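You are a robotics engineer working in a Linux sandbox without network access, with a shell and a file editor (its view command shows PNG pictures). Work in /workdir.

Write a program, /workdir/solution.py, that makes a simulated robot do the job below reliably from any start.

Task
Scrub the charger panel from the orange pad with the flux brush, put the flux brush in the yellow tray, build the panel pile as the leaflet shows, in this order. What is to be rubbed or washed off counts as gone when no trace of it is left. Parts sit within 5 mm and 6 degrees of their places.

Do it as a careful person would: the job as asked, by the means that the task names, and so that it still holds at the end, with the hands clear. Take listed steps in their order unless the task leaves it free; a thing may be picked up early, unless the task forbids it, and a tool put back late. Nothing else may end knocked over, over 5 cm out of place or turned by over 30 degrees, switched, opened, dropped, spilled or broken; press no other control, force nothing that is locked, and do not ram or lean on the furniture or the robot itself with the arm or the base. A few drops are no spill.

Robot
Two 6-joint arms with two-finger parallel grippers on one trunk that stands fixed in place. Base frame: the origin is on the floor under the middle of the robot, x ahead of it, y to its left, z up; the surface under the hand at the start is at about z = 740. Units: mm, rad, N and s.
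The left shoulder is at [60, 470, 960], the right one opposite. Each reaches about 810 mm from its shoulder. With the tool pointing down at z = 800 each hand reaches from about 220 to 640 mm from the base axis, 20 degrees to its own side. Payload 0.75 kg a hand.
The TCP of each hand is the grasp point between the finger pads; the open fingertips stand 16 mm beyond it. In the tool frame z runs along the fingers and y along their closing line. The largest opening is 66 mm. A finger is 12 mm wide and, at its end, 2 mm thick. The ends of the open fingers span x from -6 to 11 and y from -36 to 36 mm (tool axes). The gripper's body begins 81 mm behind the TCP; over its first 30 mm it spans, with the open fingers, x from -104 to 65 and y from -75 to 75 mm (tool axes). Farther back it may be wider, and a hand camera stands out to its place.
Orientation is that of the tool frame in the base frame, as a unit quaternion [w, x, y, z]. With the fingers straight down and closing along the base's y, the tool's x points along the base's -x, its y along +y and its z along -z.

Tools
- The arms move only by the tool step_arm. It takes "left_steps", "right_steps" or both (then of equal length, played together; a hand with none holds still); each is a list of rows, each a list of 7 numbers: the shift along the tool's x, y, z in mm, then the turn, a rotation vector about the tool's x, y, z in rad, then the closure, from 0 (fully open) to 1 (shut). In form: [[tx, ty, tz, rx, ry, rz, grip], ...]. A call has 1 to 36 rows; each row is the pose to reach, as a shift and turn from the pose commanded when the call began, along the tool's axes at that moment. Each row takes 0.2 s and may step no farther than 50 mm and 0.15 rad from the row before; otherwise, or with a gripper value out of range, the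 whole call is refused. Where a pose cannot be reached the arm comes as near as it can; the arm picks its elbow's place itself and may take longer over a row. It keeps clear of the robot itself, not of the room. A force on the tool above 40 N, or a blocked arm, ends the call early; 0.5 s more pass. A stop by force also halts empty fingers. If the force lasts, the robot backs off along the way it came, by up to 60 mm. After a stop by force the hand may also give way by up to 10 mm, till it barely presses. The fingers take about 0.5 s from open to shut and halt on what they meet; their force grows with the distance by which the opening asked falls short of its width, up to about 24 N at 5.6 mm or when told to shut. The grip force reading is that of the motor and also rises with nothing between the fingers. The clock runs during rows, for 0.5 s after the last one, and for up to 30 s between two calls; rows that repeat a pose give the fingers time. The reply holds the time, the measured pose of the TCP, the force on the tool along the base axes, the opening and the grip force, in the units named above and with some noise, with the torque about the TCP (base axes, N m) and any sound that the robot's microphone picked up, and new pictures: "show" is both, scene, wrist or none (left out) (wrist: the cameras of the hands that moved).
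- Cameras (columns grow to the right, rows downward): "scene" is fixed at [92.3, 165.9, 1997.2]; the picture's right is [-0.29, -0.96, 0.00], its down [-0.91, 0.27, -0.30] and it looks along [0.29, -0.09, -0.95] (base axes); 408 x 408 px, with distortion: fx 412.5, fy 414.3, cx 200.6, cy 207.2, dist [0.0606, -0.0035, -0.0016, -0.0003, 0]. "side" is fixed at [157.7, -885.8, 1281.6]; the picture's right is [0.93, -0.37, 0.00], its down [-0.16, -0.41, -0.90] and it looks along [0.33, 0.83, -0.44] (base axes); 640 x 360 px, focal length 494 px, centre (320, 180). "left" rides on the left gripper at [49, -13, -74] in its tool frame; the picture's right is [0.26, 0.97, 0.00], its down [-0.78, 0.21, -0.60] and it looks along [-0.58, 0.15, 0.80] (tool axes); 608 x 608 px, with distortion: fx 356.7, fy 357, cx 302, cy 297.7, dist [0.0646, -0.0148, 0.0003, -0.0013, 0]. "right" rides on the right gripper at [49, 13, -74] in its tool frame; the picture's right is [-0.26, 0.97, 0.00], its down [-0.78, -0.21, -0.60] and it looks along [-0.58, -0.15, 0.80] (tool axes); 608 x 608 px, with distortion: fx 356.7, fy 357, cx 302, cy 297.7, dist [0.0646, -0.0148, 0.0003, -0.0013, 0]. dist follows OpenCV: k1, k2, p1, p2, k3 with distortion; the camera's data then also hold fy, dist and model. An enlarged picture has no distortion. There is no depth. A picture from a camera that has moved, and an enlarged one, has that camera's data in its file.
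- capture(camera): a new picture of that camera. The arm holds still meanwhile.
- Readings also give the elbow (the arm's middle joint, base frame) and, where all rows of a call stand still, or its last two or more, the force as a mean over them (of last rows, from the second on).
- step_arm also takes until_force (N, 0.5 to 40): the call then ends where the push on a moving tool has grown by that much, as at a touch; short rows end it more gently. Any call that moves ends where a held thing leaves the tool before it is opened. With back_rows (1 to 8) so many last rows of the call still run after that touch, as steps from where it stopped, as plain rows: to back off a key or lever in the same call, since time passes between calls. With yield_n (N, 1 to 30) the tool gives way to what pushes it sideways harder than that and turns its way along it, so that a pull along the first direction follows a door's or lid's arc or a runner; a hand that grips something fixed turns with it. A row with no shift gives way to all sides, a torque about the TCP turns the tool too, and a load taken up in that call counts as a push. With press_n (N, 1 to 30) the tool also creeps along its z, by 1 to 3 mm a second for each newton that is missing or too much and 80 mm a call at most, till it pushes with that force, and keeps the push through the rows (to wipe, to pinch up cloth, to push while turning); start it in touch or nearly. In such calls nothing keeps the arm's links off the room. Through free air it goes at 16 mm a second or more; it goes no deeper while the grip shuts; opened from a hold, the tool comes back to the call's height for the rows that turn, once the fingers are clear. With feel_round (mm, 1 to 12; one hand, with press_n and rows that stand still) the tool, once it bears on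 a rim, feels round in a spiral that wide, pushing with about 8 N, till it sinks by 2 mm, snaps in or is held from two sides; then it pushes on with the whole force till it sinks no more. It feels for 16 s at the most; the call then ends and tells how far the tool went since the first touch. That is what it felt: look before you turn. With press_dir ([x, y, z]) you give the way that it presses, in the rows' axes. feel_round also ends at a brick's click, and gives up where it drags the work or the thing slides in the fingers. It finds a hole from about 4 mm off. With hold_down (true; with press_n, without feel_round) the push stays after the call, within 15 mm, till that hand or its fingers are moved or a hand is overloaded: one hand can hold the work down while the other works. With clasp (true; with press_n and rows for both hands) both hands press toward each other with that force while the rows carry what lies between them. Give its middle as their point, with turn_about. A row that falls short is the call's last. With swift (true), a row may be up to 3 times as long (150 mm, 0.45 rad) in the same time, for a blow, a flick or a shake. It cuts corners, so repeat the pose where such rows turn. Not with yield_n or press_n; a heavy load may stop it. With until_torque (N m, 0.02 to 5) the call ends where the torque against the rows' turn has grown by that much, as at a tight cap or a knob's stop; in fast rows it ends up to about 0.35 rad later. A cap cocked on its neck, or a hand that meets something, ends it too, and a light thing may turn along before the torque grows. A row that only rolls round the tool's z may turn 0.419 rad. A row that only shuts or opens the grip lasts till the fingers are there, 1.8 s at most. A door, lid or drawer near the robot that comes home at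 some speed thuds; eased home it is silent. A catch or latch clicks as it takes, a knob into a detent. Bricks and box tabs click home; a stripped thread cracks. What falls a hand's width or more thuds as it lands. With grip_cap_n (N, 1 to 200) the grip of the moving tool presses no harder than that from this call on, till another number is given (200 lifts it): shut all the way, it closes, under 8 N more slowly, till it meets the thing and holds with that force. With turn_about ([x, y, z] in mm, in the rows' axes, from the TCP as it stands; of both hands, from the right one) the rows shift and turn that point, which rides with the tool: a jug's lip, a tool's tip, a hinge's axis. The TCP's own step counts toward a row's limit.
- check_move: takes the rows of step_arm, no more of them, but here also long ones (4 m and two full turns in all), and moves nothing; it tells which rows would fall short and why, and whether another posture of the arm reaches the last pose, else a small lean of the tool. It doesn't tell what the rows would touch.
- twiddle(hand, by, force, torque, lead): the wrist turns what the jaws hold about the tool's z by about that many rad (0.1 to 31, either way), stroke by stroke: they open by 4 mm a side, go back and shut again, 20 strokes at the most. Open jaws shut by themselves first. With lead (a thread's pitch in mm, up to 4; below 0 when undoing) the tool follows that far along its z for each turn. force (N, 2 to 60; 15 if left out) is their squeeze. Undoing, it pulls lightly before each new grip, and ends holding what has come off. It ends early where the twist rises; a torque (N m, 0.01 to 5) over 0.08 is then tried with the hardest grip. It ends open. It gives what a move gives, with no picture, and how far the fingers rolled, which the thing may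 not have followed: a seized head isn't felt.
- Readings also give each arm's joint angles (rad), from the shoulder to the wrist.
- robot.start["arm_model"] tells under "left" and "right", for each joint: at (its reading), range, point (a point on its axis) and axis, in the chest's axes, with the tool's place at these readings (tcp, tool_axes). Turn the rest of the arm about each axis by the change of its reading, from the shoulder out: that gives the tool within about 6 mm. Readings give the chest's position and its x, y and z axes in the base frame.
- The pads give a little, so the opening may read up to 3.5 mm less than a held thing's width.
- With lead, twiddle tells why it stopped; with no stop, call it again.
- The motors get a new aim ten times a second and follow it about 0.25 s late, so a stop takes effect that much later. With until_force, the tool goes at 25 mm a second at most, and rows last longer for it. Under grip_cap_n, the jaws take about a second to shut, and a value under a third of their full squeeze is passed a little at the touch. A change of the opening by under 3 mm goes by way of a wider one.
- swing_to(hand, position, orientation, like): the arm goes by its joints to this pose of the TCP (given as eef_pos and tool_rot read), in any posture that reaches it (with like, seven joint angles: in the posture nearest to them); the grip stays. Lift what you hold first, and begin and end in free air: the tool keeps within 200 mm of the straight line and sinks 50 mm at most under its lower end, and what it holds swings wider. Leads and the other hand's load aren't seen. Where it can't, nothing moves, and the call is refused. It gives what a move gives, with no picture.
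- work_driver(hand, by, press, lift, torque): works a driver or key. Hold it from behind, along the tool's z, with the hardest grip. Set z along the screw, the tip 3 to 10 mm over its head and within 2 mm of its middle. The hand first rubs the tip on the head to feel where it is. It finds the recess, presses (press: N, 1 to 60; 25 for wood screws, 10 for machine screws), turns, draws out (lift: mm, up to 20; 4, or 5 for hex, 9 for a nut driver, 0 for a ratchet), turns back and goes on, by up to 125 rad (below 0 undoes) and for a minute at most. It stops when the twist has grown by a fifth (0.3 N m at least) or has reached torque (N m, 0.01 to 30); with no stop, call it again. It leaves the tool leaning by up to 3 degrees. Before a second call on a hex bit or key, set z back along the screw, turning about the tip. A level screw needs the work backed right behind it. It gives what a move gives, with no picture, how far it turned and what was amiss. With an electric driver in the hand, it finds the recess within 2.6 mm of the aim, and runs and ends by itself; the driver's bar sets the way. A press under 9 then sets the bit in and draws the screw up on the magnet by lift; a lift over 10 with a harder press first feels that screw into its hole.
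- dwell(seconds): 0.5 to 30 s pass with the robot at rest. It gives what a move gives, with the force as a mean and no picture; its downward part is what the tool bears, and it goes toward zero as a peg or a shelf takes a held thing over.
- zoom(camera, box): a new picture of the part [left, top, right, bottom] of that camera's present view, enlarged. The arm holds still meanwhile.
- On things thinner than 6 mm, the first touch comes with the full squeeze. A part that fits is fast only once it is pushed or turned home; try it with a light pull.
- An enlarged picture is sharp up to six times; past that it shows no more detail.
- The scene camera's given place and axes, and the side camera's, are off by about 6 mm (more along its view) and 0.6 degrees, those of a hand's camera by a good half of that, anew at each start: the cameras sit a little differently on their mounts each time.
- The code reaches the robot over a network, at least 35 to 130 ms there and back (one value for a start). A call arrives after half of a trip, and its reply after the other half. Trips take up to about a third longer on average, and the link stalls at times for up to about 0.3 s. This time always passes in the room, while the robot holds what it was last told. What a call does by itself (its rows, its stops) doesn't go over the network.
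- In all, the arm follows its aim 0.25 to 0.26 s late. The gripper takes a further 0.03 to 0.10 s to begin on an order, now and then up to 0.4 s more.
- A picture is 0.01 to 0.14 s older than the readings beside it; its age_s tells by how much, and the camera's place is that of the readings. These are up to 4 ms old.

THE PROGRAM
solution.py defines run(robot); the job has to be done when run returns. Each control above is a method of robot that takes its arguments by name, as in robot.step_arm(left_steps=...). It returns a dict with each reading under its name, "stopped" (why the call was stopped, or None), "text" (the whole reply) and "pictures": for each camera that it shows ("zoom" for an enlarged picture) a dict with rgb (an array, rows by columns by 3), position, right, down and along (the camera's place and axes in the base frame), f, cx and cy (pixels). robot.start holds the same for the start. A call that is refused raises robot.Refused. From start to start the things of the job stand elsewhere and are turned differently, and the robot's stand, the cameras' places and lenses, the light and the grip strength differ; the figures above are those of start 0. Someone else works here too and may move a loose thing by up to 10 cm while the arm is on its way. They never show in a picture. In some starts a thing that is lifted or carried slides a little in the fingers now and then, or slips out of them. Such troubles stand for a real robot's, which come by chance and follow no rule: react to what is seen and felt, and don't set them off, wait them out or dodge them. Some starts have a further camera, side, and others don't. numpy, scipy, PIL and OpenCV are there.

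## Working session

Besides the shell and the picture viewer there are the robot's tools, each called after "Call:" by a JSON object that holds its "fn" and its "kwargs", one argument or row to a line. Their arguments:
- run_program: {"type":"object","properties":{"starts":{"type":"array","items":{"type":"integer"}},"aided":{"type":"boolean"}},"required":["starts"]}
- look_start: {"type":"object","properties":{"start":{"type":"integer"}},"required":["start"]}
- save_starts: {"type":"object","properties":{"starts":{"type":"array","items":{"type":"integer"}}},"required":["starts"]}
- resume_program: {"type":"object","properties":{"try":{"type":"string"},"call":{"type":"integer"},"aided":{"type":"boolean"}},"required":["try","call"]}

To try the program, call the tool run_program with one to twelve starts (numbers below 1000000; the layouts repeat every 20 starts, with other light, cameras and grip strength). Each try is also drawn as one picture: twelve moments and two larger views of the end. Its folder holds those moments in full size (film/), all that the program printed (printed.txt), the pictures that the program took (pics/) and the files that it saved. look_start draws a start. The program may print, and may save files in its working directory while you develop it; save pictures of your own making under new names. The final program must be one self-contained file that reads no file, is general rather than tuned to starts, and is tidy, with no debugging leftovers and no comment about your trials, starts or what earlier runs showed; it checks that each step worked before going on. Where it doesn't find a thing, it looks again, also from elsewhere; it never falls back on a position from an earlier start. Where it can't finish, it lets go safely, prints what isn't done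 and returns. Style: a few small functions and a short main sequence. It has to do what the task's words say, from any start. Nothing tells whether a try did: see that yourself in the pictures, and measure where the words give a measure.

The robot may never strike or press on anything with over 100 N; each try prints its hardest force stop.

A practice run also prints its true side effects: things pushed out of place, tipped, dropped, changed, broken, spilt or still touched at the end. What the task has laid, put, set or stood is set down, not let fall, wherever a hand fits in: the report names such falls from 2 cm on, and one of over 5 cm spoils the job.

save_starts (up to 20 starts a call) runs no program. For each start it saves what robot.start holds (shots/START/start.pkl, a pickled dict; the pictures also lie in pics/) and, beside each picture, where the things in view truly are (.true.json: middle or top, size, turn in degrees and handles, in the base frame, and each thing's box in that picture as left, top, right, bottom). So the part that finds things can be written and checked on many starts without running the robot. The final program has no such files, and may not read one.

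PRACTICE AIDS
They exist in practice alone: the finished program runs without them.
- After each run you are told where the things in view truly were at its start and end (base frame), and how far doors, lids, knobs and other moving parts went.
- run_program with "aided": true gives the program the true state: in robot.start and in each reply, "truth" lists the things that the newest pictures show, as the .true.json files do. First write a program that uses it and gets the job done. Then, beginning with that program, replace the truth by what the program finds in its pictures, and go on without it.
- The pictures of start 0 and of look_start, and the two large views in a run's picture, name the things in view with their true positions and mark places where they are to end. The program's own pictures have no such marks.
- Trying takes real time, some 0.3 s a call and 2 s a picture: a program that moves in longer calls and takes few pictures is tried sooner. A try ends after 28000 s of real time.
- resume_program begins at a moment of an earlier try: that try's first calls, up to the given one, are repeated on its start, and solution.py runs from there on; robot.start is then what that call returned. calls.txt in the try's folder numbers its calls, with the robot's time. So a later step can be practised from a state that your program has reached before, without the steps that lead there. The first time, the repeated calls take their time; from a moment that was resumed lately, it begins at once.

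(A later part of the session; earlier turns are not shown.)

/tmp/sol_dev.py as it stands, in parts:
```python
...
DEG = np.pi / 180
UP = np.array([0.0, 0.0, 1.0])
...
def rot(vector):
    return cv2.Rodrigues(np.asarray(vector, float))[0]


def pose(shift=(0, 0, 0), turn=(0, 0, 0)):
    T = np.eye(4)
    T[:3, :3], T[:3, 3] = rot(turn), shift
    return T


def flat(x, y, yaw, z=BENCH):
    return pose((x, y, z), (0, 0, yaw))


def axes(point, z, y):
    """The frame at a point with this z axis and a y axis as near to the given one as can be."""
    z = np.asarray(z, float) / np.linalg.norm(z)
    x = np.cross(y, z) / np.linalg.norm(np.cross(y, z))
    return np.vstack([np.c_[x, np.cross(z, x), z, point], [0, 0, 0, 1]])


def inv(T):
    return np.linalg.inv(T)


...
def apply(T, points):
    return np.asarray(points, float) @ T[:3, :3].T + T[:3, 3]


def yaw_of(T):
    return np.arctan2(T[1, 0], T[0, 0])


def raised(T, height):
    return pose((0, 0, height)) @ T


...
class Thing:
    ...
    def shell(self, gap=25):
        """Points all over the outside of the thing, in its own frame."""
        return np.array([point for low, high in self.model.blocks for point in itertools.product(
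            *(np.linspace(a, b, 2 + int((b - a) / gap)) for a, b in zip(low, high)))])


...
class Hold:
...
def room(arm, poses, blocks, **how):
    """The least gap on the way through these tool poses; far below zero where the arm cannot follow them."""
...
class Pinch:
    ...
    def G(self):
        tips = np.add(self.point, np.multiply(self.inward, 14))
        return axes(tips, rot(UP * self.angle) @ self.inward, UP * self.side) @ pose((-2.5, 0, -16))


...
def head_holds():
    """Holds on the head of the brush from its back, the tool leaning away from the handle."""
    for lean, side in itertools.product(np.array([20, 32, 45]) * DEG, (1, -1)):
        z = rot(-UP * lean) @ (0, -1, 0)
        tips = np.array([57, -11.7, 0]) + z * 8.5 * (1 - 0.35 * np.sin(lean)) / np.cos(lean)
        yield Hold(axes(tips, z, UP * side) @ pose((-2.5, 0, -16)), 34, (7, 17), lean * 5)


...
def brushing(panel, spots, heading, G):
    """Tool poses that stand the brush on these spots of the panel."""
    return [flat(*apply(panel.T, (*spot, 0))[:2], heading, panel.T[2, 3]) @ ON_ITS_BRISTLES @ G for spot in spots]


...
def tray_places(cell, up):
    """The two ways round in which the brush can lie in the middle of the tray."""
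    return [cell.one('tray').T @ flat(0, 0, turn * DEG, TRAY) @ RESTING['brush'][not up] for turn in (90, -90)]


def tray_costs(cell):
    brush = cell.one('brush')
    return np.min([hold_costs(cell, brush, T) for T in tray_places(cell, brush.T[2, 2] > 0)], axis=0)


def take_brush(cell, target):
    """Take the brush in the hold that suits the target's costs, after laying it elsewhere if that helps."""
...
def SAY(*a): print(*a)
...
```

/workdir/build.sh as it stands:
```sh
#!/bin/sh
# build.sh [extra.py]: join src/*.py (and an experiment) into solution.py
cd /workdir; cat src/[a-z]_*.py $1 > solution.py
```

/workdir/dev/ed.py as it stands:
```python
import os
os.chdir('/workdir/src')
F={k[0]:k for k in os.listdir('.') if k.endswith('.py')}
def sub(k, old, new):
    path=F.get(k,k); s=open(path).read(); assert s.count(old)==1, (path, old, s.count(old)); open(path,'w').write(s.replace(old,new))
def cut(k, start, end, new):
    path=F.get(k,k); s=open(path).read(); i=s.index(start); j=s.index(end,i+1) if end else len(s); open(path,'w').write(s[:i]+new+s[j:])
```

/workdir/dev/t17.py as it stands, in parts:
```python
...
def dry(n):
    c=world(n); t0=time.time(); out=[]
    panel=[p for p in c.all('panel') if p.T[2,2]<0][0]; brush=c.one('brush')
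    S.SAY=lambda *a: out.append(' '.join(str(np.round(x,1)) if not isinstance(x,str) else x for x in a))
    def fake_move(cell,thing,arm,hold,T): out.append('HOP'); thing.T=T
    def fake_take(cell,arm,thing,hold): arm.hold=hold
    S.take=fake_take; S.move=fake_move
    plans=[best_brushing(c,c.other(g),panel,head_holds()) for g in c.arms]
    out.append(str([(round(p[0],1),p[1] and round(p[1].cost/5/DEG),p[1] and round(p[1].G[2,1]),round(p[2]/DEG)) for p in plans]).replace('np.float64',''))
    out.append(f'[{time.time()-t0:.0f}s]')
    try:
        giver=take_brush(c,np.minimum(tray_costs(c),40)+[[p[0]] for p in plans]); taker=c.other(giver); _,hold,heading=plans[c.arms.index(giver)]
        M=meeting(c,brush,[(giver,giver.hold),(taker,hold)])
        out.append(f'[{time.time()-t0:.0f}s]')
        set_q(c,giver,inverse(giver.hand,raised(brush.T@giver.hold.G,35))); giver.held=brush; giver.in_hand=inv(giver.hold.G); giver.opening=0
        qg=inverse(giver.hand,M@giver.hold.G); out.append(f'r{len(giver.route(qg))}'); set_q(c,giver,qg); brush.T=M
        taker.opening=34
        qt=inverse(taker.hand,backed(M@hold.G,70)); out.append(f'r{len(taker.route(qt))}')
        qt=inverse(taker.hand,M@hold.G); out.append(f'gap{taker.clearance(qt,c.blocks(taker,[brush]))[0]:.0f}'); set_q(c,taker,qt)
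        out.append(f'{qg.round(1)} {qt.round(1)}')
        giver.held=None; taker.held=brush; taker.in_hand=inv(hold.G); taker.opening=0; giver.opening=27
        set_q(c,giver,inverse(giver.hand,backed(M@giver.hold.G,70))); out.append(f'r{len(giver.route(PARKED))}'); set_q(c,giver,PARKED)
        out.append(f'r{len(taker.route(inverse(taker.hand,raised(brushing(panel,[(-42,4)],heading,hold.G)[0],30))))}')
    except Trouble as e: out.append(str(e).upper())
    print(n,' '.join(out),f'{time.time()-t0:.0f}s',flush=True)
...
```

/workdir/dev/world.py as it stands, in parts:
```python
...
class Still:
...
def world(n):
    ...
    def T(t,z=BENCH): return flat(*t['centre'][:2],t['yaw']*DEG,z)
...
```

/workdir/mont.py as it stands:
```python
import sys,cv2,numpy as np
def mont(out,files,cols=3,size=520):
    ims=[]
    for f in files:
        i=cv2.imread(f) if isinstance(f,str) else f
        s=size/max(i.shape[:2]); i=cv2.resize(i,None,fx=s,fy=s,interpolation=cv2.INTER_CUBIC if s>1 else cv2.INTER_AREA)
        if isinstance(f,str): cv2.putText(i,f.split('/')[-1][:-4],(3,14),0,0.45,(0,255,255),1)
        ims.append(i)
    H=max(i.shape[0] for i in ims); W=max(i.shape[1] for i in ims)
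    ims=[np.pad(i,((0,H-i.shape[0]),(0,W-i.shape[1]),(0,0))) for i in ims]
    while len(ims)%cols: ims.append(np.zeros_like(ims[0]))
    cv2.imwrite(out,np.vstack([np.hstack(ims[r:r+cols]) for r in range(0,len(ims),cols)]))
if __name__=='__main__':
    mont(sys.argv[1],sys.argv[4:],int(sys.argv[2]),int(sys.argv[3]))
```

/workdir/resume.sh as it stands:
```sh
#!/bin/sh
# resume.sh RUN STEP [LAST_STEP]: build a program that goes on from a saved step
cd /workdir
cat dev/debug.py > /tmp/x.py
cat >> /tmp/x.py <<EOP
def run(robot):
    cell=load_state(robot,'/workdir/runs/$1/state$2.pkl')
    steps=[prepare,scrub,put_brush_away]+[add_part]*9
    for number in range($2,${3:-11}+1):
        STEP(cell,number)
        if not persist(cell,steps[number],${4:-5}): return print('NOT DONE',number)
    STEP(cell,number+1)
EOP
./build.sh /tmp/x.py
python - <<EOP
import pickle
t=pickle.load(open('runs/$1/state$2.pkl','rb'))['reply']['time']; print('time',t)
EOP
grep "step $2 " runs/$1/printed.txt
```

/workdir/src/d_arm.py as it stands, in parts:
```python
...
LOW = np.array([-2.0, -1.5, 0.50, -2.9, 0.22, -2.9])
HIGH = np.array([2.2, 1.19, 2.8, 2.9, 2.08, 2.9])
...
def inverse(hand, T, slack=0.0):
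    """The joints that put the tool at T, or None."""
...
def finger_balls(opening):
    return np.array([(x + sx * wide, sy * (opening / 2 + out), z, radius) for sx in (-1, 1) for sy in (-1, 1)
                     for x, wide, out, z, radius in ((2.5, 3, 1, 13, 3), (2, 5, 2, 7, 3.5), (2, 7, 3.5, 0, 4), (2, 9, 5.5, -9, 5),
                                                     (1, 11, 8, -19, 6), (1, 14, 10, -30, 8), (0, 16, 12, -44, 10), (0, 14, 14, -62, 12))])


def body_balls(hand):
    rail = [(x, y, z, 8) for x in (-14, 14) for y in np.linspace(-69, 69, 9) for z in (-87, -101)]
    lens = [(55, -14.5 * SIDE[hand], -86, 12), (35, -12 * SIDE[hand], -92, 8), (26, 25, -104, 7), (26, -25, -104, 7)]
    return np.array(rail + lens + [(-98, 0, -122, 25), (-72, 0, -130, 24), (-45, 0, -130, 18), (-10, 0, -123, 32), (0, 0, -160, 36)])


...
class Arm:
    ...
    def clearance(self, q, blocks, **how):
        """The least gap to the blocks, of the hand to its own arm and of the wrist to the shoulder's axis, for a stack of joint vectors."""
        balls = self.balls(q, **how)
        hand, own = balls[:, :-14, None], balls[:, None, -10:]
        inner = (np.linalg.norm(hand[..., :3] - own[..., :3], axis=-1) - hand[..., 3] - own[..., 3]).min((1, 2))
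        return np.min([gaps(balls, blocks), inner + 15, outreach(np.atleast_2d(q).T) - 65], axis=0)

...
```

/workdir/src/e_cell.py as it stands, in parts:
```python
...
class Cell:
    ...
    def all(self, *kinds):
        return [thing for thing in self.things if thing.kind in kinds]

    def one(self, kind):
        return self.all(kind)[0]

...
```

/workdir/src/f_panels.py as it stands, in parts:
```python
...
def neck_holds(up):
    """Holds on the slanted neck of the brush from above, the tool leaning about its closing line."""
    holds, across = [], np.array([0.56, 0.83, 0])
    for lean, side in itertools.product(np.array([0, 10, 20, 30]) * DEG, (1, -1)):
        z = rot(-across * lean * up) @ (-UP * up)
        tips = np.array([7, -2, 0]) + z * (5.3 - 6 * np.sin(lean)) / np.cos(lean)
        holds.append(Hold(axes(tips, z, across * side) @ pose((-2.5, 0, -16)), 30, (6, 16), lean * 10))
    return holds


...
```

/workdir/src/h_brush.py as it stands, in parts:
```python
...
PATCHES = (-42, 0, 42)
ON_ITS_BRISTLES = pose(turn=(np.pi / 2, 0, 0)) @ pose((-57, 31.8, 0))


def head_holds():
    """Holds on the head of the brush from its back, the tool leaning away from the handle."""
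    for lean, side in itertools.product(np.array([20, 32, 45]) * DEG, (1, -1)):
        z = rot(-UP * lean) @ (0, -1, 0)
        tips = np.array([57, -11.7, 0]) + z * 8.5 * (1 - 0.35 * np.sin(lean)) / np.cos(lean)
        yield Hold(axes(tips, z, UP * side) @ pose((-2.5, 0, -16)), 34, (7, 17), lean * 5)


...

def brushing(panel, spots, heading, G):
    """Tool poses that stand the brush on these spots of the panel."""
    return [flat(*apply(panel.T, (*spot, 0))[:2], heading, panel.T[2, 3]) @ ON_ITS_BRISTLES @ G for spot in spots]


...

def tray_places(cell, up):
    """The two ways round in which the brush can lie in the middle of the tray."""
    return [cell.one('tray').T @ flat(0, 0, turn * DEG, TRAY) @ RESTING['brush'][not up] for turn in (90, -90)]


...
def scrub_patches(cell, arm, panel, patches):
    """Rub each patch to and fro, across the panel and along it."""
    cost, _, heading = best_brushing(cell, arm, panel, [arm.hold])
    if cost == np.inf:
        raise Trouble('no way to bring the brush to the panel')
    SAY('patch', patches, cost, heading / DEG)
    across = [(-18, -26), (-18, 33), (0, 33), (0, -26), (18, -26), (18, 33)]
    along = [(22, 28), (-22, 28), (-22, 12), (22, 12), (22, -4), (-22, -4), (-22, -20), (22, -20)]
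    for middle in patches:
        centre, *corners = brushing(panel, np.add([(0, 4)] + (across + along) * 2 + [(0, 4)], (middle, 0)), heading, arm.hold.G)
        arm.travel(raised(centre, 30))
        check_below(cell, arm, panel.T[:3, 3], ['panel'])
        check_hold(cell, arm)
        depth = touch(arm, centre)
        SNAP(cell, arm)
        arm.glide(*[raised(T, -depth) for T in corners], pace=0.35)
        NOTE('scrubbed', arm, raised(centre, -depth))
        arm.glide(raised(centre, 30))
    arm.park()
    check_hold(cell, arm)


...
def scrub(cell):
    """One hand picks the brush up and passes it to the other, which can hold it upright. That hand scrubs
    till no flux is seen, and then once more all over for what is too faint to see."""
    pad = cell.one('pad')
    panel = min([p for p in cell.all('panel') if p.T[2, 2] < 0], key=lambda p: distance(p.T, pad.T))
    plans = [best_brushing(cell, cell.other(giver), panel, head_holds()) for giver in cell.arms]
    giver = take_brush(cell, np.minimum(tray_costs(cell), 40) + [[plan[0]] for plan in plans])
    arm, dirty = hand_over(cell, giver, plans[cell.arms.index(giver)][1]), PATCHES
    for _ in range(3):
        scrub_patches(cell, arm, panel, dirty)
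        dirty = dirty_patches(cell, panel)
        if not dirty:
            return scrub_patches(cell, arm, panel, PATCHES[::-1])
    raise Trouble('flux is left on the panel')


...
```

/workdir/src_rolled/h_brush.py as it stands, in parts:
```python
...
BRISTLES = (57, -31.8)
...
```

```bash
cd /workdir/dev && cat > t18.py <<'EOF'
from world import *
for n in map(int,sys.argv[1:]):
    c=world(n); panel=[p for p in c.all('panel') if p.T[2,2]<0][0]; brush=c.one('brush'); arm=c.arms[0]
    print(n,'panel',panel.T[:3,3],yaw_of(panel.T)/DEG,'carrier',c.one('carrier').T[:3,3],yaw_of(c.one('carrier').T)/DEG)
    blocks, body = c.blocks(arm, [brush, panel]), brush.shell()[brush.shell()[:, 1] > -20]
    spots = [(x, y) for x in np.linspace(-64, 64, 5) for y in (-26, 4, 33)]
    for hold in head_holds():
        rows=[]
        for heading in np.arange(0,360,15)*DEG:
            poses=brushing(panel,spots,heading,hold.G)
            qs=[inverse(arm.hand,T) for T in poses]
            if any(q is None for q in qs): continue
            qs=np.array(qs); spare=(np.minimum(qs - LOW, HIGH - qs) * [20, 80, 32, 20, 60, 20]).min(0)
            rows.append(f"{heading/DEG:.0f}:{arm.clearance(qs,blocks,opening=12).min():.0f}/{arm.clearance(qs,blocks,opening=12,load=apply(inv(hold.G),body)).min():.0f}/j{spare.argmin()}={5+spare.min():.0f}")
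        print('  ',round(hold.cost/5/DEG),round(hold.G[2,1]),' '.join(rows))
EOF
python t18.py 4 7 10 19 3
```

```text
4 panel [233.    0.  762.6] 92.0 carrier [418.   0. 740.] -87.0
   20 1 15:15/-37/j2=13 30:10/-37/j2=19 45:8/-37/j2=23 60:10/-34/j0=25 75:8/-11/j4=21 90:6/6/j4=15 105:-0/-0/j4=12 120:-6/-6/j4=13 135:-10/-10/j4=17 150:-11/-11/j0=21 165:-9/-9/j0=21 180:-6/-6/j0=21 195:-9/-9/j2=18 210:-11/-11/j2=11
   20 -1 15:10/-37/j2=12 30:5/-37/j2=19 45:4/-37/j2=24 60:7/-34/j5=23 75:9/-11/j5=16 90:5/5/j5=9 135:-13/-13/j5=13 150:-15/-15/j5=19 165:-14/-14/j0=21 180:-10/-10/j0=20 195:-14/-14/j2=18 210:-15/-15/j2=11
   32 1 15:5/-37/j1=6 30:-1/-37/j2=19 45:-2/-37/j5=23 60:3/-34/j5=25 75:10/-11/j4=17 90:3/3/j4=6 135:-15/-15/j4=6 150:-18/-18/j4=17 165:-17/-17/j0=19 180:-14/-14/j0=19 195:-17/-17/j2=17
   32 -1 30:-6/-37/j2=19 45:-5/-37/j2=26 60:-1/-34/j0=26 75:-1/-11/j4=17 90:3/3/j4=6 135:-20/-20/j4=6 150:-22/-22/j4=17 165:-22/-22/j0=19 180:-20/-20/j0=19 195:-22/-22/j1=17
   45 1 30:-12/-37/j1=14 45:-7/-37/j5=17 60:-6/-34/j5=16 75:-2/-11/j5=13 90:-2/-2/j4=8 135:-36/-36/j5=10 150:-36/-36/j5=15 165:-36/-36/j5=16 180:-36/-36/j5=17 195:-36/-36/j1=11
   45 -1 30:-15/-37/j1=13 45:-21/-37/j1=25 60:-23/-34/j0=28 75:-24/-24/j4=21 90:-6/-6/j4=8 135:-57/-57/j4=14 150:-57/-57/j0=19 165:-57/-57/j0=18 180:-57/-57/j0=17 195:-57/-57/j1=11
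7 panel [388.  -10.  762.6] 92.0 carrier [560.  -7. 740.] -88.0
   20 1 90:11/11/j1=6 105:17/-0/j2=10 120:16/-3/j2=12 135:18/-3/j2=12 150:20/-4/j2=9
   20 -1 90:10/10/j2=8 105:16/-0/j5=7 150:22/-4/j2=11
   32 1 75:-1/-1/j1=10 90:8/8/j2=18 105:16/-0/j4=11 150:27/-4/j4=14 165:28/-4/j1=15
   32 -1 75:-3/-3/j1=11 90:8/8/j2=19 105:16/-0/j4=11 150:27/-4/j4=13 165:16/-4/j1=16
   45 1 75:-5/-5/j1=14 90:5/5/j5=21 105:17/-0/j4=7 150:27/-4/j4=11 165:27/-4/j1=19 180:28/7/j1=7
   45 -1 75:-22/-22/j1=14 90:3/3/j4=22 105:14/-0/j4=6 150:24/-4/j4=11 165:8/-4/j1=19 180:3/3/j1=7
10 panel [350.   14.  762.6] 95.0 carrier [540.  40. 740.] -101.0
   20 1 60:-1/-1/j2=12 75:4/4/j2=18 90:10/10/j2=21 105:9/3/j4=20 120:11/-4/j4=17 135:13/-4/j4=18 150:17/-4/j2=22 165:21/-3/j2=19 180:23/-3/j2=14 195:23/-0/j2=7
   20 -1 60:-2/-2/j2=13 75:3/3/j2=19 90:9/9/j5=14 105:10/3/j5=7 150:19/-4/j5=13 165:13/-3/j5=20 180:12/-3/j2=15 195:13/-0/j2=8
   32 1 60:-6/-6/j2=17 75:1/1/j2=24 90:9/9/j4=18 105:12/3/j4=7 150:20/-4/j4=11 165:22/-3/j4=22 180:23/-3/j2=20 195:23/-0/j1=9
   32 -1 60:-9/-9/j1=18 75:2/2/j2=25 90:9/9/j4=18 105:13/3/j4=6 150:-9/-9/j4=10 165:-20/-20/j4=22 180:-20/-20/j2=20 195:-20/-20/j1=9
   45 1 60:-7/-7/j1=17 75:3/3/j5=19 90:10/10/j5=16 150:19/-4/j4=14 165:20/-3/j5=18 180:22/-3/j5=19 195:22/-0/j1=6
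   45 -1 60:-27/-27/j1=16 75:3/3/j1=27 90:10/10/j4=18 150:-17/-17/j4=15 165:-33/-33/j0=23 180:-39/-39/j1=20 195:-33/-33/j1=6
19 panel [288.  -60.  762.6] 92.0 carrier [467. -56. 740.] -84.0
   20 1 75:6/6/j2=6 90:11/11/j2=11 105:16/10/j2=14 120:17/-1/j2=14 135:16/-4/j2=12 150:10/-4/j2=8
   20 -1 75:3/3/j2=8 90:10/10/j5=9 135:11/-4/j5=10 150:11/-4/j2=9
   32 1 60:-6/-6/j1=7 75:-1/-1/j2=18 90:9/9/j4=13 135:1/-4/j4=10 150:-11/-11/j2=19 165:-13/-13/j1=10
   32 -1 60:-9/-9/j1=8 75:-1/-1/j2=19 90:9/9/j4=12 135:-20/-20/j4=9 150:-20/-20/j2=20 165:-20/-20/j1=11
   45 1 60:-13/-13/j1=11 75:-4/-4/j5=20 90:5/5/j4=11 135:-5/-5/j4=9 150:-19/-19/j5=20 165:-25/-25/j1=14
   45 -1 60:-20/-20/j1=11 75:-23/-23/j1=22 90:4/4/j4=11 135:-50/-50/j4=9 150:-57/-57/j0=20 165:-57/-57/j1=14
3 panel [385.  -81.  762.6] 88.0 carrier [584. -54. 740.] -90.0
   20 1 
   20 -1 
   32 1 
   32 -1 
   45 1 105:21/16/j4=6
   45 -1 105:19/16/j4=6
```

```bash
cd /workdir/dev && python - <<'EOF'
from ed import *
sub('h','''ON_ITS_BRISTLES = pose(turn=(np.pi / 2, 0, 0)) @ pose((-57, 31.8, 0))
''','''BRISTLES = np.array([57, -31.8, 0])
''')
cut('h','''def brushing(panel, spots, heading, G):''','''def tray_places(cell, up):''','''def brushing(panel, spots, G, heading, roll):
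    """Tool poses that stand the brush on spots of the panel, drawn in from its edges as far as the bristles reach out."""
    along = np.abs(panel.T[:2, :2].T @ [np.cos(heading), np.sin(heading)])
    spots = np.subtract(spots, (0, 4)) * (1 - along ** 2 * [0.35, 0.55]) + (0, 4)
    standing = pose(turn=(np.pi / 2 + roll, 0, 0)) @ pose(-BRISTLES)
    return [flat(*apply(panel.T, (*spot, 0))[:2], heading, panel.T[2, 3]) @ standing @ G for spot in spots]


def best_brushing(cell, arm, panel, holds):
    """The hold, and the heading and roll of the brush, that leave the arm most room all over the panel, after their cost."""
    brush, best = cell.one('brush'), (np.inf, None, 0, 0)
    blocks, body = cell.blocks(arm, [brush, panel]), brush.shell()[brush.shell()[:, 1] > -20]
    spots = [(x, y) for x in np.linspace(-64, 64, 5) for y in (-26, 4, 33)]
    for roll, hold, heading in itertools.product(np.array([0, 10, -10]) * DEG, holds, np.arange(0, 360, 10) * DEG):
        poses, cost = brushing(panel, spots, hold.G, heading, roll), hold.cost + abs(roll) * 50
        gap = room(arm, poses + [raised(poses[7], 30)], blocks, opening=12, load=apply(inv(hold.G), body)) if cost < best[0] else 0
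        cost += 2 * max(16 - gap, 0)
        best = (cost, hold, heading, roll) if gap > 5 and cost < best[0] else best
    return best


''')
sub('h','''    cost, _, heading = best_brushing(cell, arm, panel, [arm.hold])''','''    cost, _, *stance = best_brushing(cell, arm, panel, [arm.hold])''')
sub('h','''SAY('patch', patches, cost, heading / DEG)''','''SAY('patch', patches, cost, np.array(stance) / DEG)''')
sub('h','''(middle, 0)), heading, arm.hold.G)''','''(middle, 0)), arm.hold.G, *stance)''')
EOF
sed -i 's/_,hold,heading=plans/_,hold,*stance=plans/; s/brushing(panel,\[(-42,4)\],heading,hold.G)/brushing(panel,[(-42,4)],hold.G,*stance)/; s/round(p\[2\]\/DEG))/round(p[2]\/DEG),round(p[3]\/DEG))/' t17.py
python t17.py 0 1 2 3 4 5 6 7 8 9 > /tmp/o1 2>&1 & sleep 2; cd /workdir/dev; python t17.py 10 11 12 13 14 15 16 17 18 19 > /tmp/o2 2>&1; wait; cat /tmp/o1 /tmp/o2 | cut -c1-170
```

```text
0 [((2.8), 32, 1, 270, 0), ((1.7), 20, 1, 70, 0)] [0s] brush 1.7 right 0.0 brush meeting [297.  -89.3 900.    1.    0.4   0.6] 25.7 [1s] r41 r132 gap13 [ 0.6  0.5  1.7  1
1 [((2.8), 32, 1, 270, 0), ((1.7), 20, 1, 60, 0)] [1s] brush 1.7 right 0.0 brush meeting [297.  -89.3 900.    1.    0.4   0.6] 25.7 [1s] r41 r132 gap13 [ 0.6  0.5  1.7  1
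2 [((1.7), 20, 1, 260, 0), ((1.7), 20, 1, 70, 0)] [0s] brush 1.7 right 0.0 brush meeting [297.  -89.3 900.    1.    0.4   0.6] 25.7 [1s] r61 r132 gap13 [ 0.6  0.5  1.7  1
3 [((1.7), 20, 1, 260, 0), ((11.4), 45, -1, 90, 0)] [1s] brush 11.4 right 0.0 brush meeting [297.  -19.3 900.    1.    0.4   0.6] 34.4 [1s] r66 r130 gap16 [0.7 0.6 1.5 1.
4 [((10.5), 20, 1, 270, -10), ((14.2), 20, 1, 100, 10)] [6s] NO WAY TO TAKE THE BRUSH 6s
5 [((2.8), 32, 1, 270, 0), ((1.7), 20, 1, 70, 0)] [1s] brush 1.7 right 0.0 brush meeting [297.  -89.3 900.    1.    0.4   0.6] 25.7 [1s] r54 r132 gap13 [ 0.6  0.5  1.7  1
6 [((2.8), 32, 1, 270, 0), ((1.7), 20, 1, 90, 0)] [1s] brush 1.7 right 0.0 brush meeting [297.  -89.3 900.    1.    0.4   0.6] 25.7 [1s] r42 r132 gap13 [ 0.6  0.5  1.7  1
7 [((3.5), 20, 1, 270, 0), ((10.2), 20, 1, 90, 0)] [1s] brush 10.2 right 0.0 brush meeting [297.  -89.3 900.    1.    0.4   0.6] 25.7 [2s] r44 r132 gap13 [ 0.6  0.5  1.7 
8 [((4.6), 45, 1, 270, 0), ((1.7), 20, 1, 40, 0)] [1s] brush 1.7 right 0.0 brush meeting [297.  -89.3 900.    1.    0.4   0.6] 25.7 [1s] r46 r132 gap13 [ 0.6  0.5  1.7  1
9 [((1.7), 20, 1, 250, 0), ((1.7), 20, 1, 70, 0)] [0s] brush 5.4 right 0.0 brush meeting [297.  -89.3 900.    1.    0.4   0.6] 25.7 [1s] r64 r132 gap13 [ 0.6  0.5  1.7  1
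10 [((3.2), 20, 1, 250, 0), ((3.9), 45, 1, 90, 0)] [1s] brush 3.9 right 0.0 brush meeting [357.  -89.3 900.    1.    0.4   0.6] 16.6 [2s] r64 r170 gap15 [0.5 0.7 1.5 1.  
11 [((1.7), 20, 1, 260, 0), ((11.0), 45, 1, 100, 0)] [1s] brush 11.0 right 0.0 brush meeting [357.  -89.3 900.    1.    0.4   0.6] 16.6 [1s] r74 r170 gap15 [0.5 0.7 1.5 1
12 [((22.9), 45, 1, 260, 0), ((1.7), 20, 1, 30, 0)] [1s] brush 1.7 right 0.0 brush meeting [297.  -89.3 900.    1.    0.4   0.6] 25.7 [1s] r49 r132 gap13 [ 0.6  0.5  1.7 
13 [((1.7), 20, 1, 270, 0), ((1.7), 20, 1, 70, 0)] [1s] brush 1.7 right 0.0 brush meeting [297.  -89.3 900.    1.    0.4   0.6] 25.7 [1s] r62 r132 gap13 [ 0.6  0.5  1.7  
14 [((1.7), 20, 1, 250, 0), ((1.7), 20, 1, 50, 0)] [0s] brush 1.7 right 0.0 brush meeting [297.  -89.3 900.    1.    0.4   0.6] 25.7 [1s] r48 r132 gap13 [ 0.6  0.5  1.7  
15 [((7.7), 32, 1, 270, 0), ((1.7), 20, 1, 90, 0)] [1s] brush 1.7 right 0.0 brush meeting [297.  -89.3 900.    1.    0.4   0.6] 25.7 [1s] r53 r132 gap13 [ 0.6  0.5  1.7  
16 [((2.1), 20, 1, 250, 0), ((1.7), 20, 1, 50, 0)] [1s] brush 1.7 right 0.0 brush meeting [297.  -89.3 900.    1.    0.4   0.6] 25.7 [1s] r43 r132 gap13 [ 0.6  0.5  1.7  
17 [((7.2), 32, 1, 270, 0), ((1.7), 20, 1, 60, 0)] [1s] brush 1.7 right 0.0 brush meeting [297.  -89.3 900.    1.    0.4   0.6] 25.7 [1s] r52 r132 gap13 [ 0.6  0.5  1.7  
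18 [((1.7), 20, 1, 260, 0), ((1.7), 20, 1, 60, 0)] [0s] brush 1.7 right 0.0 brush meeting [297.  -89.3 900.    1.    0.4   0.6] 25.7 [1s] r49 r132 gap13 [ 0.6  0.5  1.7  
19 [((1.7), 20, 1, 270, 0), ((1.7), 20, 1, 100, 0)] [1s] brush 1.7 right 0.0 brush meeting [297.  -89.3 900.    1.    0.4   0.6] 25.7 [1s] r70 r132 gap13 [ 0.6  0.5  1.7 
```

```bash
cd /workdir/dev && cat > t19.py <<'EOF'
from world import *
def nh(leans):
    holds, across = [], np.array([0.56, 0.83, 0])
    for lean, side in itertools.product(np.array(leans) * DEG, (1, -1)):
        z = rot(-across * lean) @ (-UP)
        tips = np.array([7, -2, 0]) + z * (5.3 - 6 * np.sin(abs(lean))) / np.cos(lean)
        holds.append(Hold(axes(tips, z, across * side) @ pose((-2.5, 0, -16)), 30, (6, 16), abs(lean) * 10))
    return holds
leans=[-24,-12,0,10,20,30]
for n in range(20):
    c=world(n); brush=c.one('brush'); arm=c.arms[1]; blocks=c.blocks(arm,[brush])
    print(n,brush.T[:2,3].round(),round(yaw_of(brush.T)/DEG),[round(max(-99,room(arm,[raised(brush.T@h.G,z) for z in (0,17,35)],blocks,opening=30,skip=3))) for h in nh(leans)],
       [round(max(-99,max(room(arm,[raised(T@h.G,z) for z in (0,17,35)],blocks,opening=30,skip=3) for T in tray_places(c,True)))) for h in nh(leans)])
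# hand-hand gaps
for lean in leans:
  for g in nh([lean]):
    row=[]
    for h in head_holds():
        A=np.vstack([finger_balls(27),body_balls('right')]); B=np.vstack([finger_balls(34),body_balls('left')])
        a,b=apply(g.G,A[:,:3]),apply(h.G,B[:,:3])
        row.append(round((np.linalg.norm(a[:,None]-b,axis=-1)-A[:,None,3]-B[:,3]).min()))
    print(lean,row)
EOF
python t19.py
```

```text
0 [ 371. -242.] 96 [18, 6, 20, 7, 22, 9, 20, 12, 8, 8, 9, 9] [14, 16, 16, 19, 21, 22, 23, 21, 20, 19, 16, 14]
1 [ 367. -262.] 90 [18, -99, 20, 6, 22, 8, 17, 11, 5, -99, 7, 7] [14, 16, 13, 19, 21, 22, 23, 15, 20, 16, 16, 14]
2 [ 251. -192.] 90 [18, -99, 20, -99, 14, -99, 4, -99, -99, -99, -99, -99] [14, 16, 18, 19, 21, 22, 23, 22, 20, 19, 16, 14]
3 [ 369. -303.] 103 [18, 8, 20, 10, 22, 14, 18, 17, 12, 12, 16, 17] [14, 16, 14, 19, 21, 22, 23, 20, 20, 17, 16, 14]
4 [ 226. -330.] 79 [18, -99, 12, -99, 2, -99, -99, -99, -99, -99, -99, -99] [14, 13, 18, 19, 21, 22, 22, 22, 14, 19, 15, 14]
5 [ 257. -167.] 90 [18, -99, 20, -99, 19, -99, 9, -99, -99, -99, -99, -99] [14, 16, 18, 19, 21, 22, 23, 22, 20, 19, 16, 14]
6 [ 357. -217.] 90 [18, -99, 20, -99, 22, 5, 19, 8, -99, -99, -99, -99] [14, 16, 18, 19, 21, 22, 23, 22, 20, 19, 16, 14]
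7 [ 362. -289.] 92 [18, 6, 20, 7, 22, 9, 16, 13, 6, 6, 10, 10] [14, 16, 18, 19, 21, 22, 23, 22, 20, 19, 16, 14]
8 [ 310. -171.] 89 [18, -99, 20, -99, 22, -99, 18, -99, -99, -99, -99, -99] [14, 16, 18, 19, 21, 22, 23, 22, 20, 19, 16, 14]
9 [ 247. -269.] 90 [18, -99, 20, -99, 10, -99, -99, -99, -99, -99, -99, -33] [14, 11, 18, 19, 21, 22, 23, 22, 15, 19, 11, 14]
10 [ 302. -222.] 89 [18, -99, 20, -99, 22, -99, 13, -99, -99, -99, -99, -99] [14, 16, 18, 19, 21, 22, 23, 22, 20, 19, 16, 14]
11 [ 366. -367.] 94 [18, 8, 20, 10, 22, 14, 15, 14, 11, 11, 13, 15] [14, 16, 17, 19, 21, 22, 23, 22, 20, 17, 16, 14]
12 [322. -85.] 90 [18, -99, 20, -99, 22, -99, 21, -99, 12, -99, -99, -99] [14, 16, 18, 19, 18, 21, 23, 20, 20, 19, 16, 14]
13 [ 275. -313.] 97 [18, -99, 20, 6, 18, 9, 6, 5, -99, -99, -99, 4] [14, 16, 18, 19, 21, 22, 23, 22, 20, 19, 16, 14]
14 [ 303. -201.] 92 [18, -99, 20, -99, 22, -99, 15, 5, -99, -99, -99, -99] [14, 16, 18, 19, 21, 22, 23, 22, 20, 19, 16, 14]
15 [ 272. -178.] 81 [18, -99, 20, -99, 22, -99, 15, -99, -99, -99, -99, -99] [14, 16, 18, 19, 21, 22, 23, 22, 20, 19, 16, 14]
16 [ 342. -208.] 89 [5, -99, 20, -99, 22, -99, 18, 6, -99, -99, -99, -99] [14, 15, 18, 19, 21, 22, 23, 22, 17, 19, 15, 14]
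17 [ 259. -151.] 92 [18, -99, 20, -99, 20, -99, 11, -99, -99, -99, -99, -99] [14, 16, 18, 19, 21, 22, 23, 22, 20, 19, 16, 14]
18 [ 303. -192.] 93 [18, -99, 20, -99, 22, -99, 16, 5, -99, -99, -99, -99] [14, 16, 16, 19, 21, 22, 23, 22, 20, 19, 16, 14]
19 [ 251. -319.] 87 [18, -99, 20, -99, 15, 5, -99, -99, -99, -99, -99, -99] [14, 13, 18, 19, 21, 22, 23, 22, 18, 19, 12, 14]
-24 [2, 2, 3, 4, 4, 5]
-24 [3, 4, 5, 6, 7, 7]
-12 [8, 9, 11, 11, 13, 13]
-12 [10, 11, 13, 14, 15, 16]
0 [14, 15, 18, 19, 21, 21]
0 [16, 18, 20, 21, 23, 24]
10 [19, 21, 24, 25, 27, 27]
10 [21, 23, 26, 27, 28, 29]
20 [24, 26, 29, 30, 31, 32]
20 [26, 27, 30, 31, 32, 33]
30 [28, 30, 33, 34, 35, 35]
30 [29, 31, 34, 35, 35, 36]
```

```bash
cd /workdir/dev && python - <<'EOF'
from ed import *
sub('f','np.array([0, 10, 20, 30]) * DEG','np.array([0, 10, 20, 30, -8, -16, -24]) * DEG')
sub('f','''(5.3 - 6 * np.sin(lean)) / np.cos(lean)''','''(5.3 - 6 * np.sin(abs(lean))) / np.cos(lean)''')
sub('f','''30, (6, 16), lean * 10))''','''30, (6, 16), abs(lean) * 10))''')
sub('h','''np.array([57, -11.7, 0]) + z * 8.5''','''np.array([60, -11.7, 0]) + z * 8.5''')
sub('h','''    giver = take_brush(cell, np.minimum(tray_costs(cell), 40) + [[plan[0]] for plan in plans])
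''','''    over_head = [np.inf if hold.G[0, 2] < -0.15 else 0 for hold in holds(cell.one('brush'))]
    giver = take_brush(cell, np.minimum(tray_costs(cell), 40) + [[plan[0]] for plan in plans] + over_head)
''')
EOF
sed -i 's/for p in plans\]); taker/for p in plans]+[np.inf if hold.G[0, 2] < -0.15 else 0 for hold in holds(brush)]); taker/' t17.py; python t17.py 4 9 19 2 | cut -c1-260; cd ..; ./resume.sh 031_start44 1 2 2; grep -n " 103" runs/031_start44/calls.txt | head; sed -n 40,46p runs/031_start44/calls.txt | cut -c1-100
```

```text
4 [((10.5), 20, 1, 270, -10), ((15.3), 20, 1, 100, 10)] [6s] brush 23.7 right 1.4 brush meeting [297.  -89.3 900.    1.    0.4   0.6] 25.5 [6s] r75 r133 gap12 [ 0.6  0.6  1.6  1.1  1.5 -0. ] [ 1.   0.6  1.4  0.5  0.7 -1.9] r150 r22 7s
9 [((1.7), 20, 1, 250, 0), ((1.7), 20, 1, 70, 0)] [0s] brush 3.1 right 1.4 brush meeting [297.  -89.3 900.    1.    0.4   0.6] 25.5 [1s] r67 r133 gap12 [ 0.6  0.6  1.6  1.1  1.5 -0. ] [ 1.   0.6  1.4  0.5  0.7 -1.9] r150 r17 2s
19 [((1.7), 20, 1, 270, 0), ((1.7), 20, 1, 100, 0)] [1s] brush 1.7 right 0.0 brush meeting [297.  -89.3 900.    1.    0.4   0.6] 25.5 [1s] r70 r133 gap15 [ 0.6  0.5  1.7  1.1  1.3 -0. ] [ 1.   0.6  1.4  0.5  0.7 -1.9] r134 r39 2s
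2 [((1.7), 20, 1, 260, 0), ((1.7), 20, 1, 70, 0)] [0s] brush 1.7 right 0.0 brush meeting [297.  -89.3 900.    1.    0.4   0.6] 25.5 [1s] r61 r133 gap15 [ 0.6  0.5  1.7  1.1  1.3 -0. ] [ 1.   0.6  1.4  0.5  0.7 -1.9] r134 r29 2s
time 103.0
===== step 1 t=103.0 calls=43 cpu=31 wall=17:34:01
43:43 103.0 s step_arm
539:539 1032.4 s step_arm
540:540 1032.5 s capture
541:541 1034.5 s step_arm
542:542 1034.5 s capture
543:543 1035.9 s step_arm
544:544 1036.9 s step_arm
545:545 1037.9 s step_arm
546:546 1038.8 s step_arm
547:547 1039.8 s step_arm
40 95.3 s step_arm
41 95.4 s capture
42 101.0 s step_arm
43 103.0 s step_arm
44 122.8 s step_arm
45 122.8 s capture
46 124.8 s step_arm
```

Call:
{"fn": "resume_program", "kwargs": {
  "try": "031_start44",
  "call": 43
}}

```text
start 44: the program ran to its end; ended at 321 s after 105 calls; force stops 0; side effects: none; picture: runs/032_start44/film.png
truly, at the start (base frame, mm): flux brush middle [226.0, -330.0, 747.0], turned 79.0 degrees; charger panel middle [233.0, 0.0, 754.0], turned 92.0 degrees; yellow tray top [492.0, -427.0, 744.0], turned -102.0 degrees; panel carrier middle [418.0, 0.0, 778.0], turned -87.0 degrees; charger panel middle [347.0, -233.0, 749.0], turned -90.0 degrees; charger panel middle [470.0, -229.0, 749.0], turned -85.0 degrees; separator sheet middle [323.0, 336.0, 838.0], turned 7.0 degrees; charger panel middle [249.0, 193.0, 749.0], turned -92.0 degrees; charger panel middle [353.0, 215.0, 749.0], turned -89.0 degrees; separator sheet middle [318.0, 375.0, 838.0], turned 7.0 degrees; charger panel middle [599.0, 207.0, 749.0], turned -168.0 degrees; cardboard cover middle [312.0, 418.0, 838.0], turned 7.0 degrees; orange pad middle [233.0, 0.0, 742.0], turned -90.0 degrees;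 sheet holder middle [318.0, 379.0, 762.0], turned -83.0 degrees; leaflet middle [694.0, -90.0, 873.0], turned -84.0 degrees; bottom left small parts cabinet drawer middle [765.0, -4.0, 1079.0], slid to 0.0 (shut 0.0, open 125.0)
truly, at the end (base frame, mm): flux brush middle [491.0, -428.0, 751.0], turned 164.0 degrees; charger panel middle [233.0, 0.0, 754.0], turned 92.0 degrees; yellow tray top [492.0, -427.0, 744.0], turned -102.0 degrees; panel carrier middle [418.0, 0.0, 778.0], turned -87.0 degrees; charger panel middle [347.0, -233.0, 749.0], turned -90.0 degrees; charger panel middle [470.0, -229.0, 749.0], turned -85.0 degrees; separator sheet middle [323.0, 336.0, 838.0], turned 7.0 degrees; charger panel middle [249.0, 193.0, 749.0], turned -92.0 degrees; charger panel middle [353.0, 215.0, 749.0], turned -89.0 degrees; separator sheet middle [318.0, 375.0, 838.0], turned 7.0 degrees; charger panel middle [599.0, 207.0, 749.0], turned -168.0 degrees; cardboard cover middle [312.0, 418.0, 838.0], turned 7.0 degrees; sheet holder middle [318.0, 379.0, 762.0], turned -83.0 degrees
truly, parts that move: bottom left small parts cabinet drawer slides from 0 (shut) to 125 (open) mm: 0 at the start, 0 to 0 on the way, 0 at the end; third left small parts cabinet drawer slides from 0 (shut) to 125 (open) mm: 0 at the start, 0 to 0 on the way, 0 at the end; bottom right small parts cabinet drawer slides from 0 (shut) to 125 (open) mm: 0 at the start, 0 to 0 on the way, 0 at the end; bottom second small parts cabinet drawer slides from 0 (shut) to 125 (open) mm: 0 at the start, 0 to 0 on the way, 0 at the end
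 [-1.3, 4.9, 7.9]
snap 8
scrubbed t=161 off [ 0.3 -2.3  2.1 -0.3 -0.5 -0.4] F [-6.3, 11.0, 5.3]
look 9 panel 21/23 [ 0.  -0.1 -0.   0.   0.  -0.7]
touch -1 t=166 off [-0.2  0.  -0.  -0.   0.  -0.2] F [-0.7, 1.3, 5.2]
touch 1 t=167 off [ 0.6 -0.3  2.2 -0.2  0.1  0.1] F [-2.1, 2.9, 8.4]
touch 3 t=168 off [ 0.9 -0.8  4.4 -0.3  0.1  0.2] F [0.5, 1.0, 8.8]
snap 10
scrubbed t=182 off [ 0.5 -1.9  2.9 -0.2 -0.2 -0.4] F [-6.0, 10.1, 4.2]
look 11 panel 28/32 [-0.3 -0.  -0.   0.   0.  -0.3]
touch -1 t=188 off [ 0.8 -0.9 -0.1 -0.  -0.1  0.3] F [1.3, -0.9, 5.5]
touch 1 t=189 off [ 0.9 -1.   2.  -0.1 -0.2  0. ] F [-1.3, 2.7, 9.3]
touch 3 t=190 off [ 1.  -1.6  4.2 -0.2 -0.2  0.1] F [-0.4, -0.2, 10.0]
snap 12
scrubbed t=204 off [-0.4 -3.2  3.5 -0.5 -0.5  0.3] F [-6.4, 9.2, 5.9]
look 13 panel 59/59 [-0.1 -0.   0.   0.  -0.  -0.4]
haze [3.28 3.04 3.04]
patch (42, 0, -42) 15.00790127003324 [100.  10.]
look 14 panel 28/31 [-0.1 -0.  -0.   0.   0.   0. ]
touch -1 t=217 off [ 0.8 -1.2  0.9 -0.1 -0.2  0.1] F [-4.1, 8.1, 4.6]
touch 1 t=218 off [ 0.6 -1.7  2.4 -0.4 -0.1 -0.2] F [-1.0, 0.8, 6.8]
touch 3 t=219 off [ 0.7 -2.1  4.5 -0.5 -0.1 -0.2] F [-1.0, 1.8, 11.0]
snap 15
scrubbed t=233 off [ 0.4 -1.5  2.3 -0.1 -0.3  0.1] F [-5.8, 9.5, 3.7]
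look 16 panel 20/21 [-0.1 -0.2 -0.   0.   0.  -0.1]
touch -1 t=238 off [ 0.  -0.8  0.8 -0.3 -0.1  0.1] F [1.2, -2.7, 5.1]
touch 1 t=240 off [ 0.9 -1.8  1.8 -0.1 -0.1 -0.2] F [-6.8, 9.0, 3.7]
touch 3 t=241 off [ 1.6 -2.2  3.5 -0.5  0.1  0.3] F [2.8, -4.5, 9.6]
snap 17
scrubbed t=255 off [-0.8 -3.6  3.3 -0.5 -0.3 -0.6] F [-6.9, 9.6, 5.6]
look 18 panel 15/15 [ 0.3 -0.2 -0.   0.  -0.  -0. ]
touch -1 t=260 off [-0.5 -1.3  1.3 -0.2  0.  -0.4] F [-4.4, 9.9, 3.5]
touch 1 t=261 off [ 0.9 -2.   2.7 -0.4  0.1  0.2] F [2.0, -4.5, 6.3]
snap 19
scrubbed t=275 off [ 0.4 -1.7  2.7 -0.3 -0.2 -0.2] F [-6.1, 11.0, 3.6]
===== step 2 t=280.4 calls=82 cpu=14 wall=18:39:00
brush meeting [297.02 -89.28 900.     1.     0.36   0.63] 25.487545046654997
snap 20
brush met t=293 off [ 0.2 -0.4 -0.5  0.   0.2 -0.3] F [1.9, 0.4, 4.1]
snap 21
snap 22
width 10.7
snap 23
look 24 tray 10/12 [ 1.6 -0.3 -0.   0.   0.  -0.7]
over goal t=311 off [-0.1 -0.4  0.1 -0.1 -0.1 -0.2] F [2.3, -0.8, 5.2]
landed t=312 off [ 0.1 -0.1 -0.3 -0.2  0.3 -0.3] F [-9.5, -2.1, 4.0]
   then t=312 off [ 0.1 -0.1 -0.3 -0.2  0.3 -0.3] F [-9.5, -2.1, 4.0]
look 25 tray 26/28 [ 1.7 -0.4 -0.   0.   0.  -0.5]
look 26 brush 44/44 [ 0.4 -2.2 -0.   0.   0.  -4.3]
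===== step 3 t=321.0 calls=105 cpu=16 wall=18:40:00
```

```bash
cd /workdir; head -30 runs/032_start44/printed.txt | cut -c1-150; cd runs/032_start44; python ../../dev/mont.py /tmp/m.png 4 400 look004.jpg look005.jpg look006.jpg look008.jpg look013.jpg look020.jpg look021.jpg look023.jpg
```

```text
===== step 1 t=103.0 calls=0 cpu=1 wall=18:34:29
brush 28.071738628689726 right 1.3962634015954636
look 1 brush 23/23 [ 1.4  1.6 -0.  -0.   0.  -0.5]
look 2 brush 20/25 [ 0.8 -0.4 -0.2 -0.   0.1  0.2]
landed t=116 off [ 0.1 -1.2 -0.1 -0.2  0.2 -0.2] F [0.4, 0.3, 5.6]
   then t=116 off [ 0.1 -1.2 -0.1 -0.2  0.2 -0.2] F [0.4, 0.3, 5.6]
width 10.4
brush meeting [297.02 -89.28 900.     1.     0.36   0.63] 25.487545046654997
snap 3
brush met t=130 off [-0.1  0.3 -1.1  0.2  0.1  0.2] F [-5.6, 11.4, 1.6]
snap 4
snap 5
width 13.0
snap 6
patch (-42, 0, 42) 15.419609714467125 [100.  10.]
look 7 panel 15/16 [ 0.2  0.1 -0.   0.   0.  -0.4]
touch -1 t=146 off [ 1.1 -0.7  1.3 -0.2 -0.1  0.3] F [0.3, -0.8, 6.6]
touch 1 t=147 off [ 1.2 -1.1  3.5 -0.4 -0.2  0.2] F [-1.3, 4.9, 7.9]
snap 8
scrubbed t=161 off [ 0.3 -2.3  2.1 -0.3 -0.5 -0.4] F [-6.3, 11.0, 5.3]
look 9 panel 21/23 [ 0.  -0.1 -0.   0.   0.  -0.7]
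touch -1 t=166 off [-0.2  0.  -0.  -0.   0.  -0.2] F [-0.7, 1.3, 5.2]
touch 1 t=167 off [ 0.6 -0.3  2.2 -0.2  0.1  0.1] F [-2.1, 2.9, 8.4]
touch 3 t=168 off [ 0.9 -0.8  4.4 -0.3  0.1  0.2] F [0.5, 1.0, 8.8]
snap 10
scrubbed t=182 off [ 0.5 -1.9  2.9 -0.2 -0.2 -0.4] F [-6.0, 10.1, 4.2]
look 11 panel 28/32 [-0.3 -0.  -0.   0.   0.  -0.3]
touch -1 t=188 off [ 0.8 -0.9 -0.1 -0.  -0.1  0.3] F [1.3, -0.9, 5.5]
touch 1 t=189 off [ 0.9 -1.   2.  -0.1 -0.2  0. ] F [-1.3, 2.7, 9.3]
touch 3 t=190 off [ 1.  -1.6  4.2 -0.2 -0.2  0.1] F [-0.4, -0.2, 10.0]
python3.13: can't open file '/workdir/runs/032_start44/../../dev/mont.py': [Errno 2] No such file or directory
```

View /tmp/m.png

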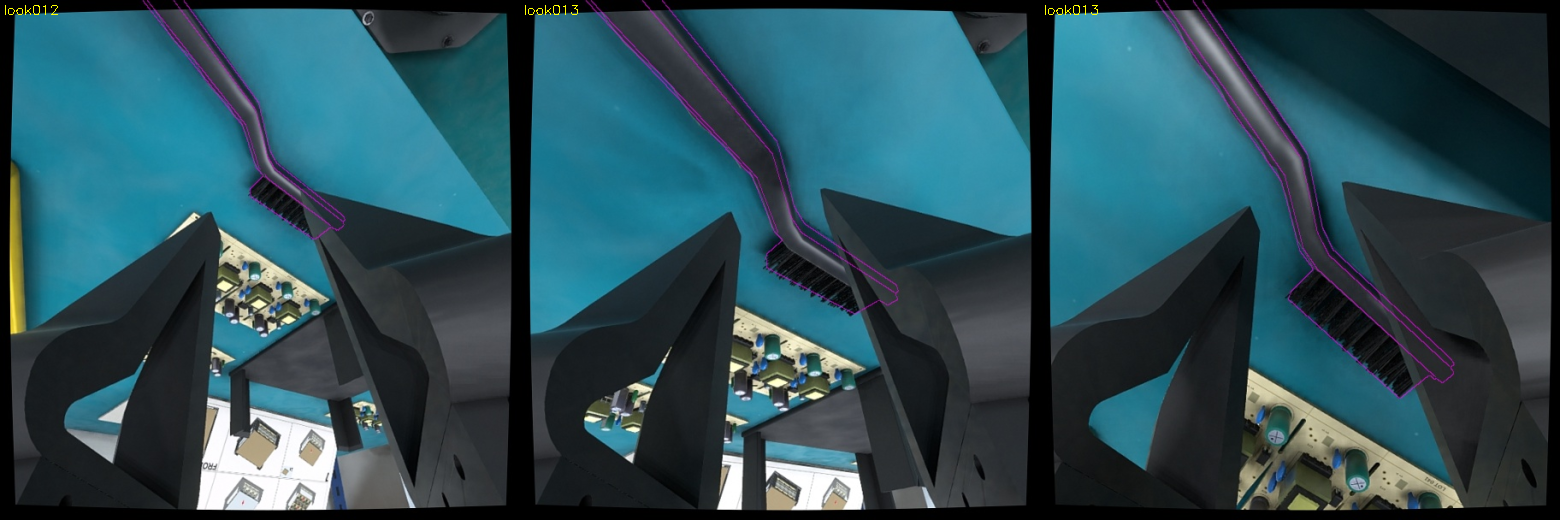

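```bash
cd /workdir; ls mont.py dev/mont.py 2>&1; R=runs/032_start44; python mont.py /tmp/m.png 4 400 $R/look004.jpg $R/look005.jpg $R/look006.jpg $R/look008.jpg $R/look013.jpg $R/look020.jpg $R/look021.jpg $R/look023.jpg
```

```text
ls: cannot access 'dev/mont.py': No such file or directory
mont.py
```

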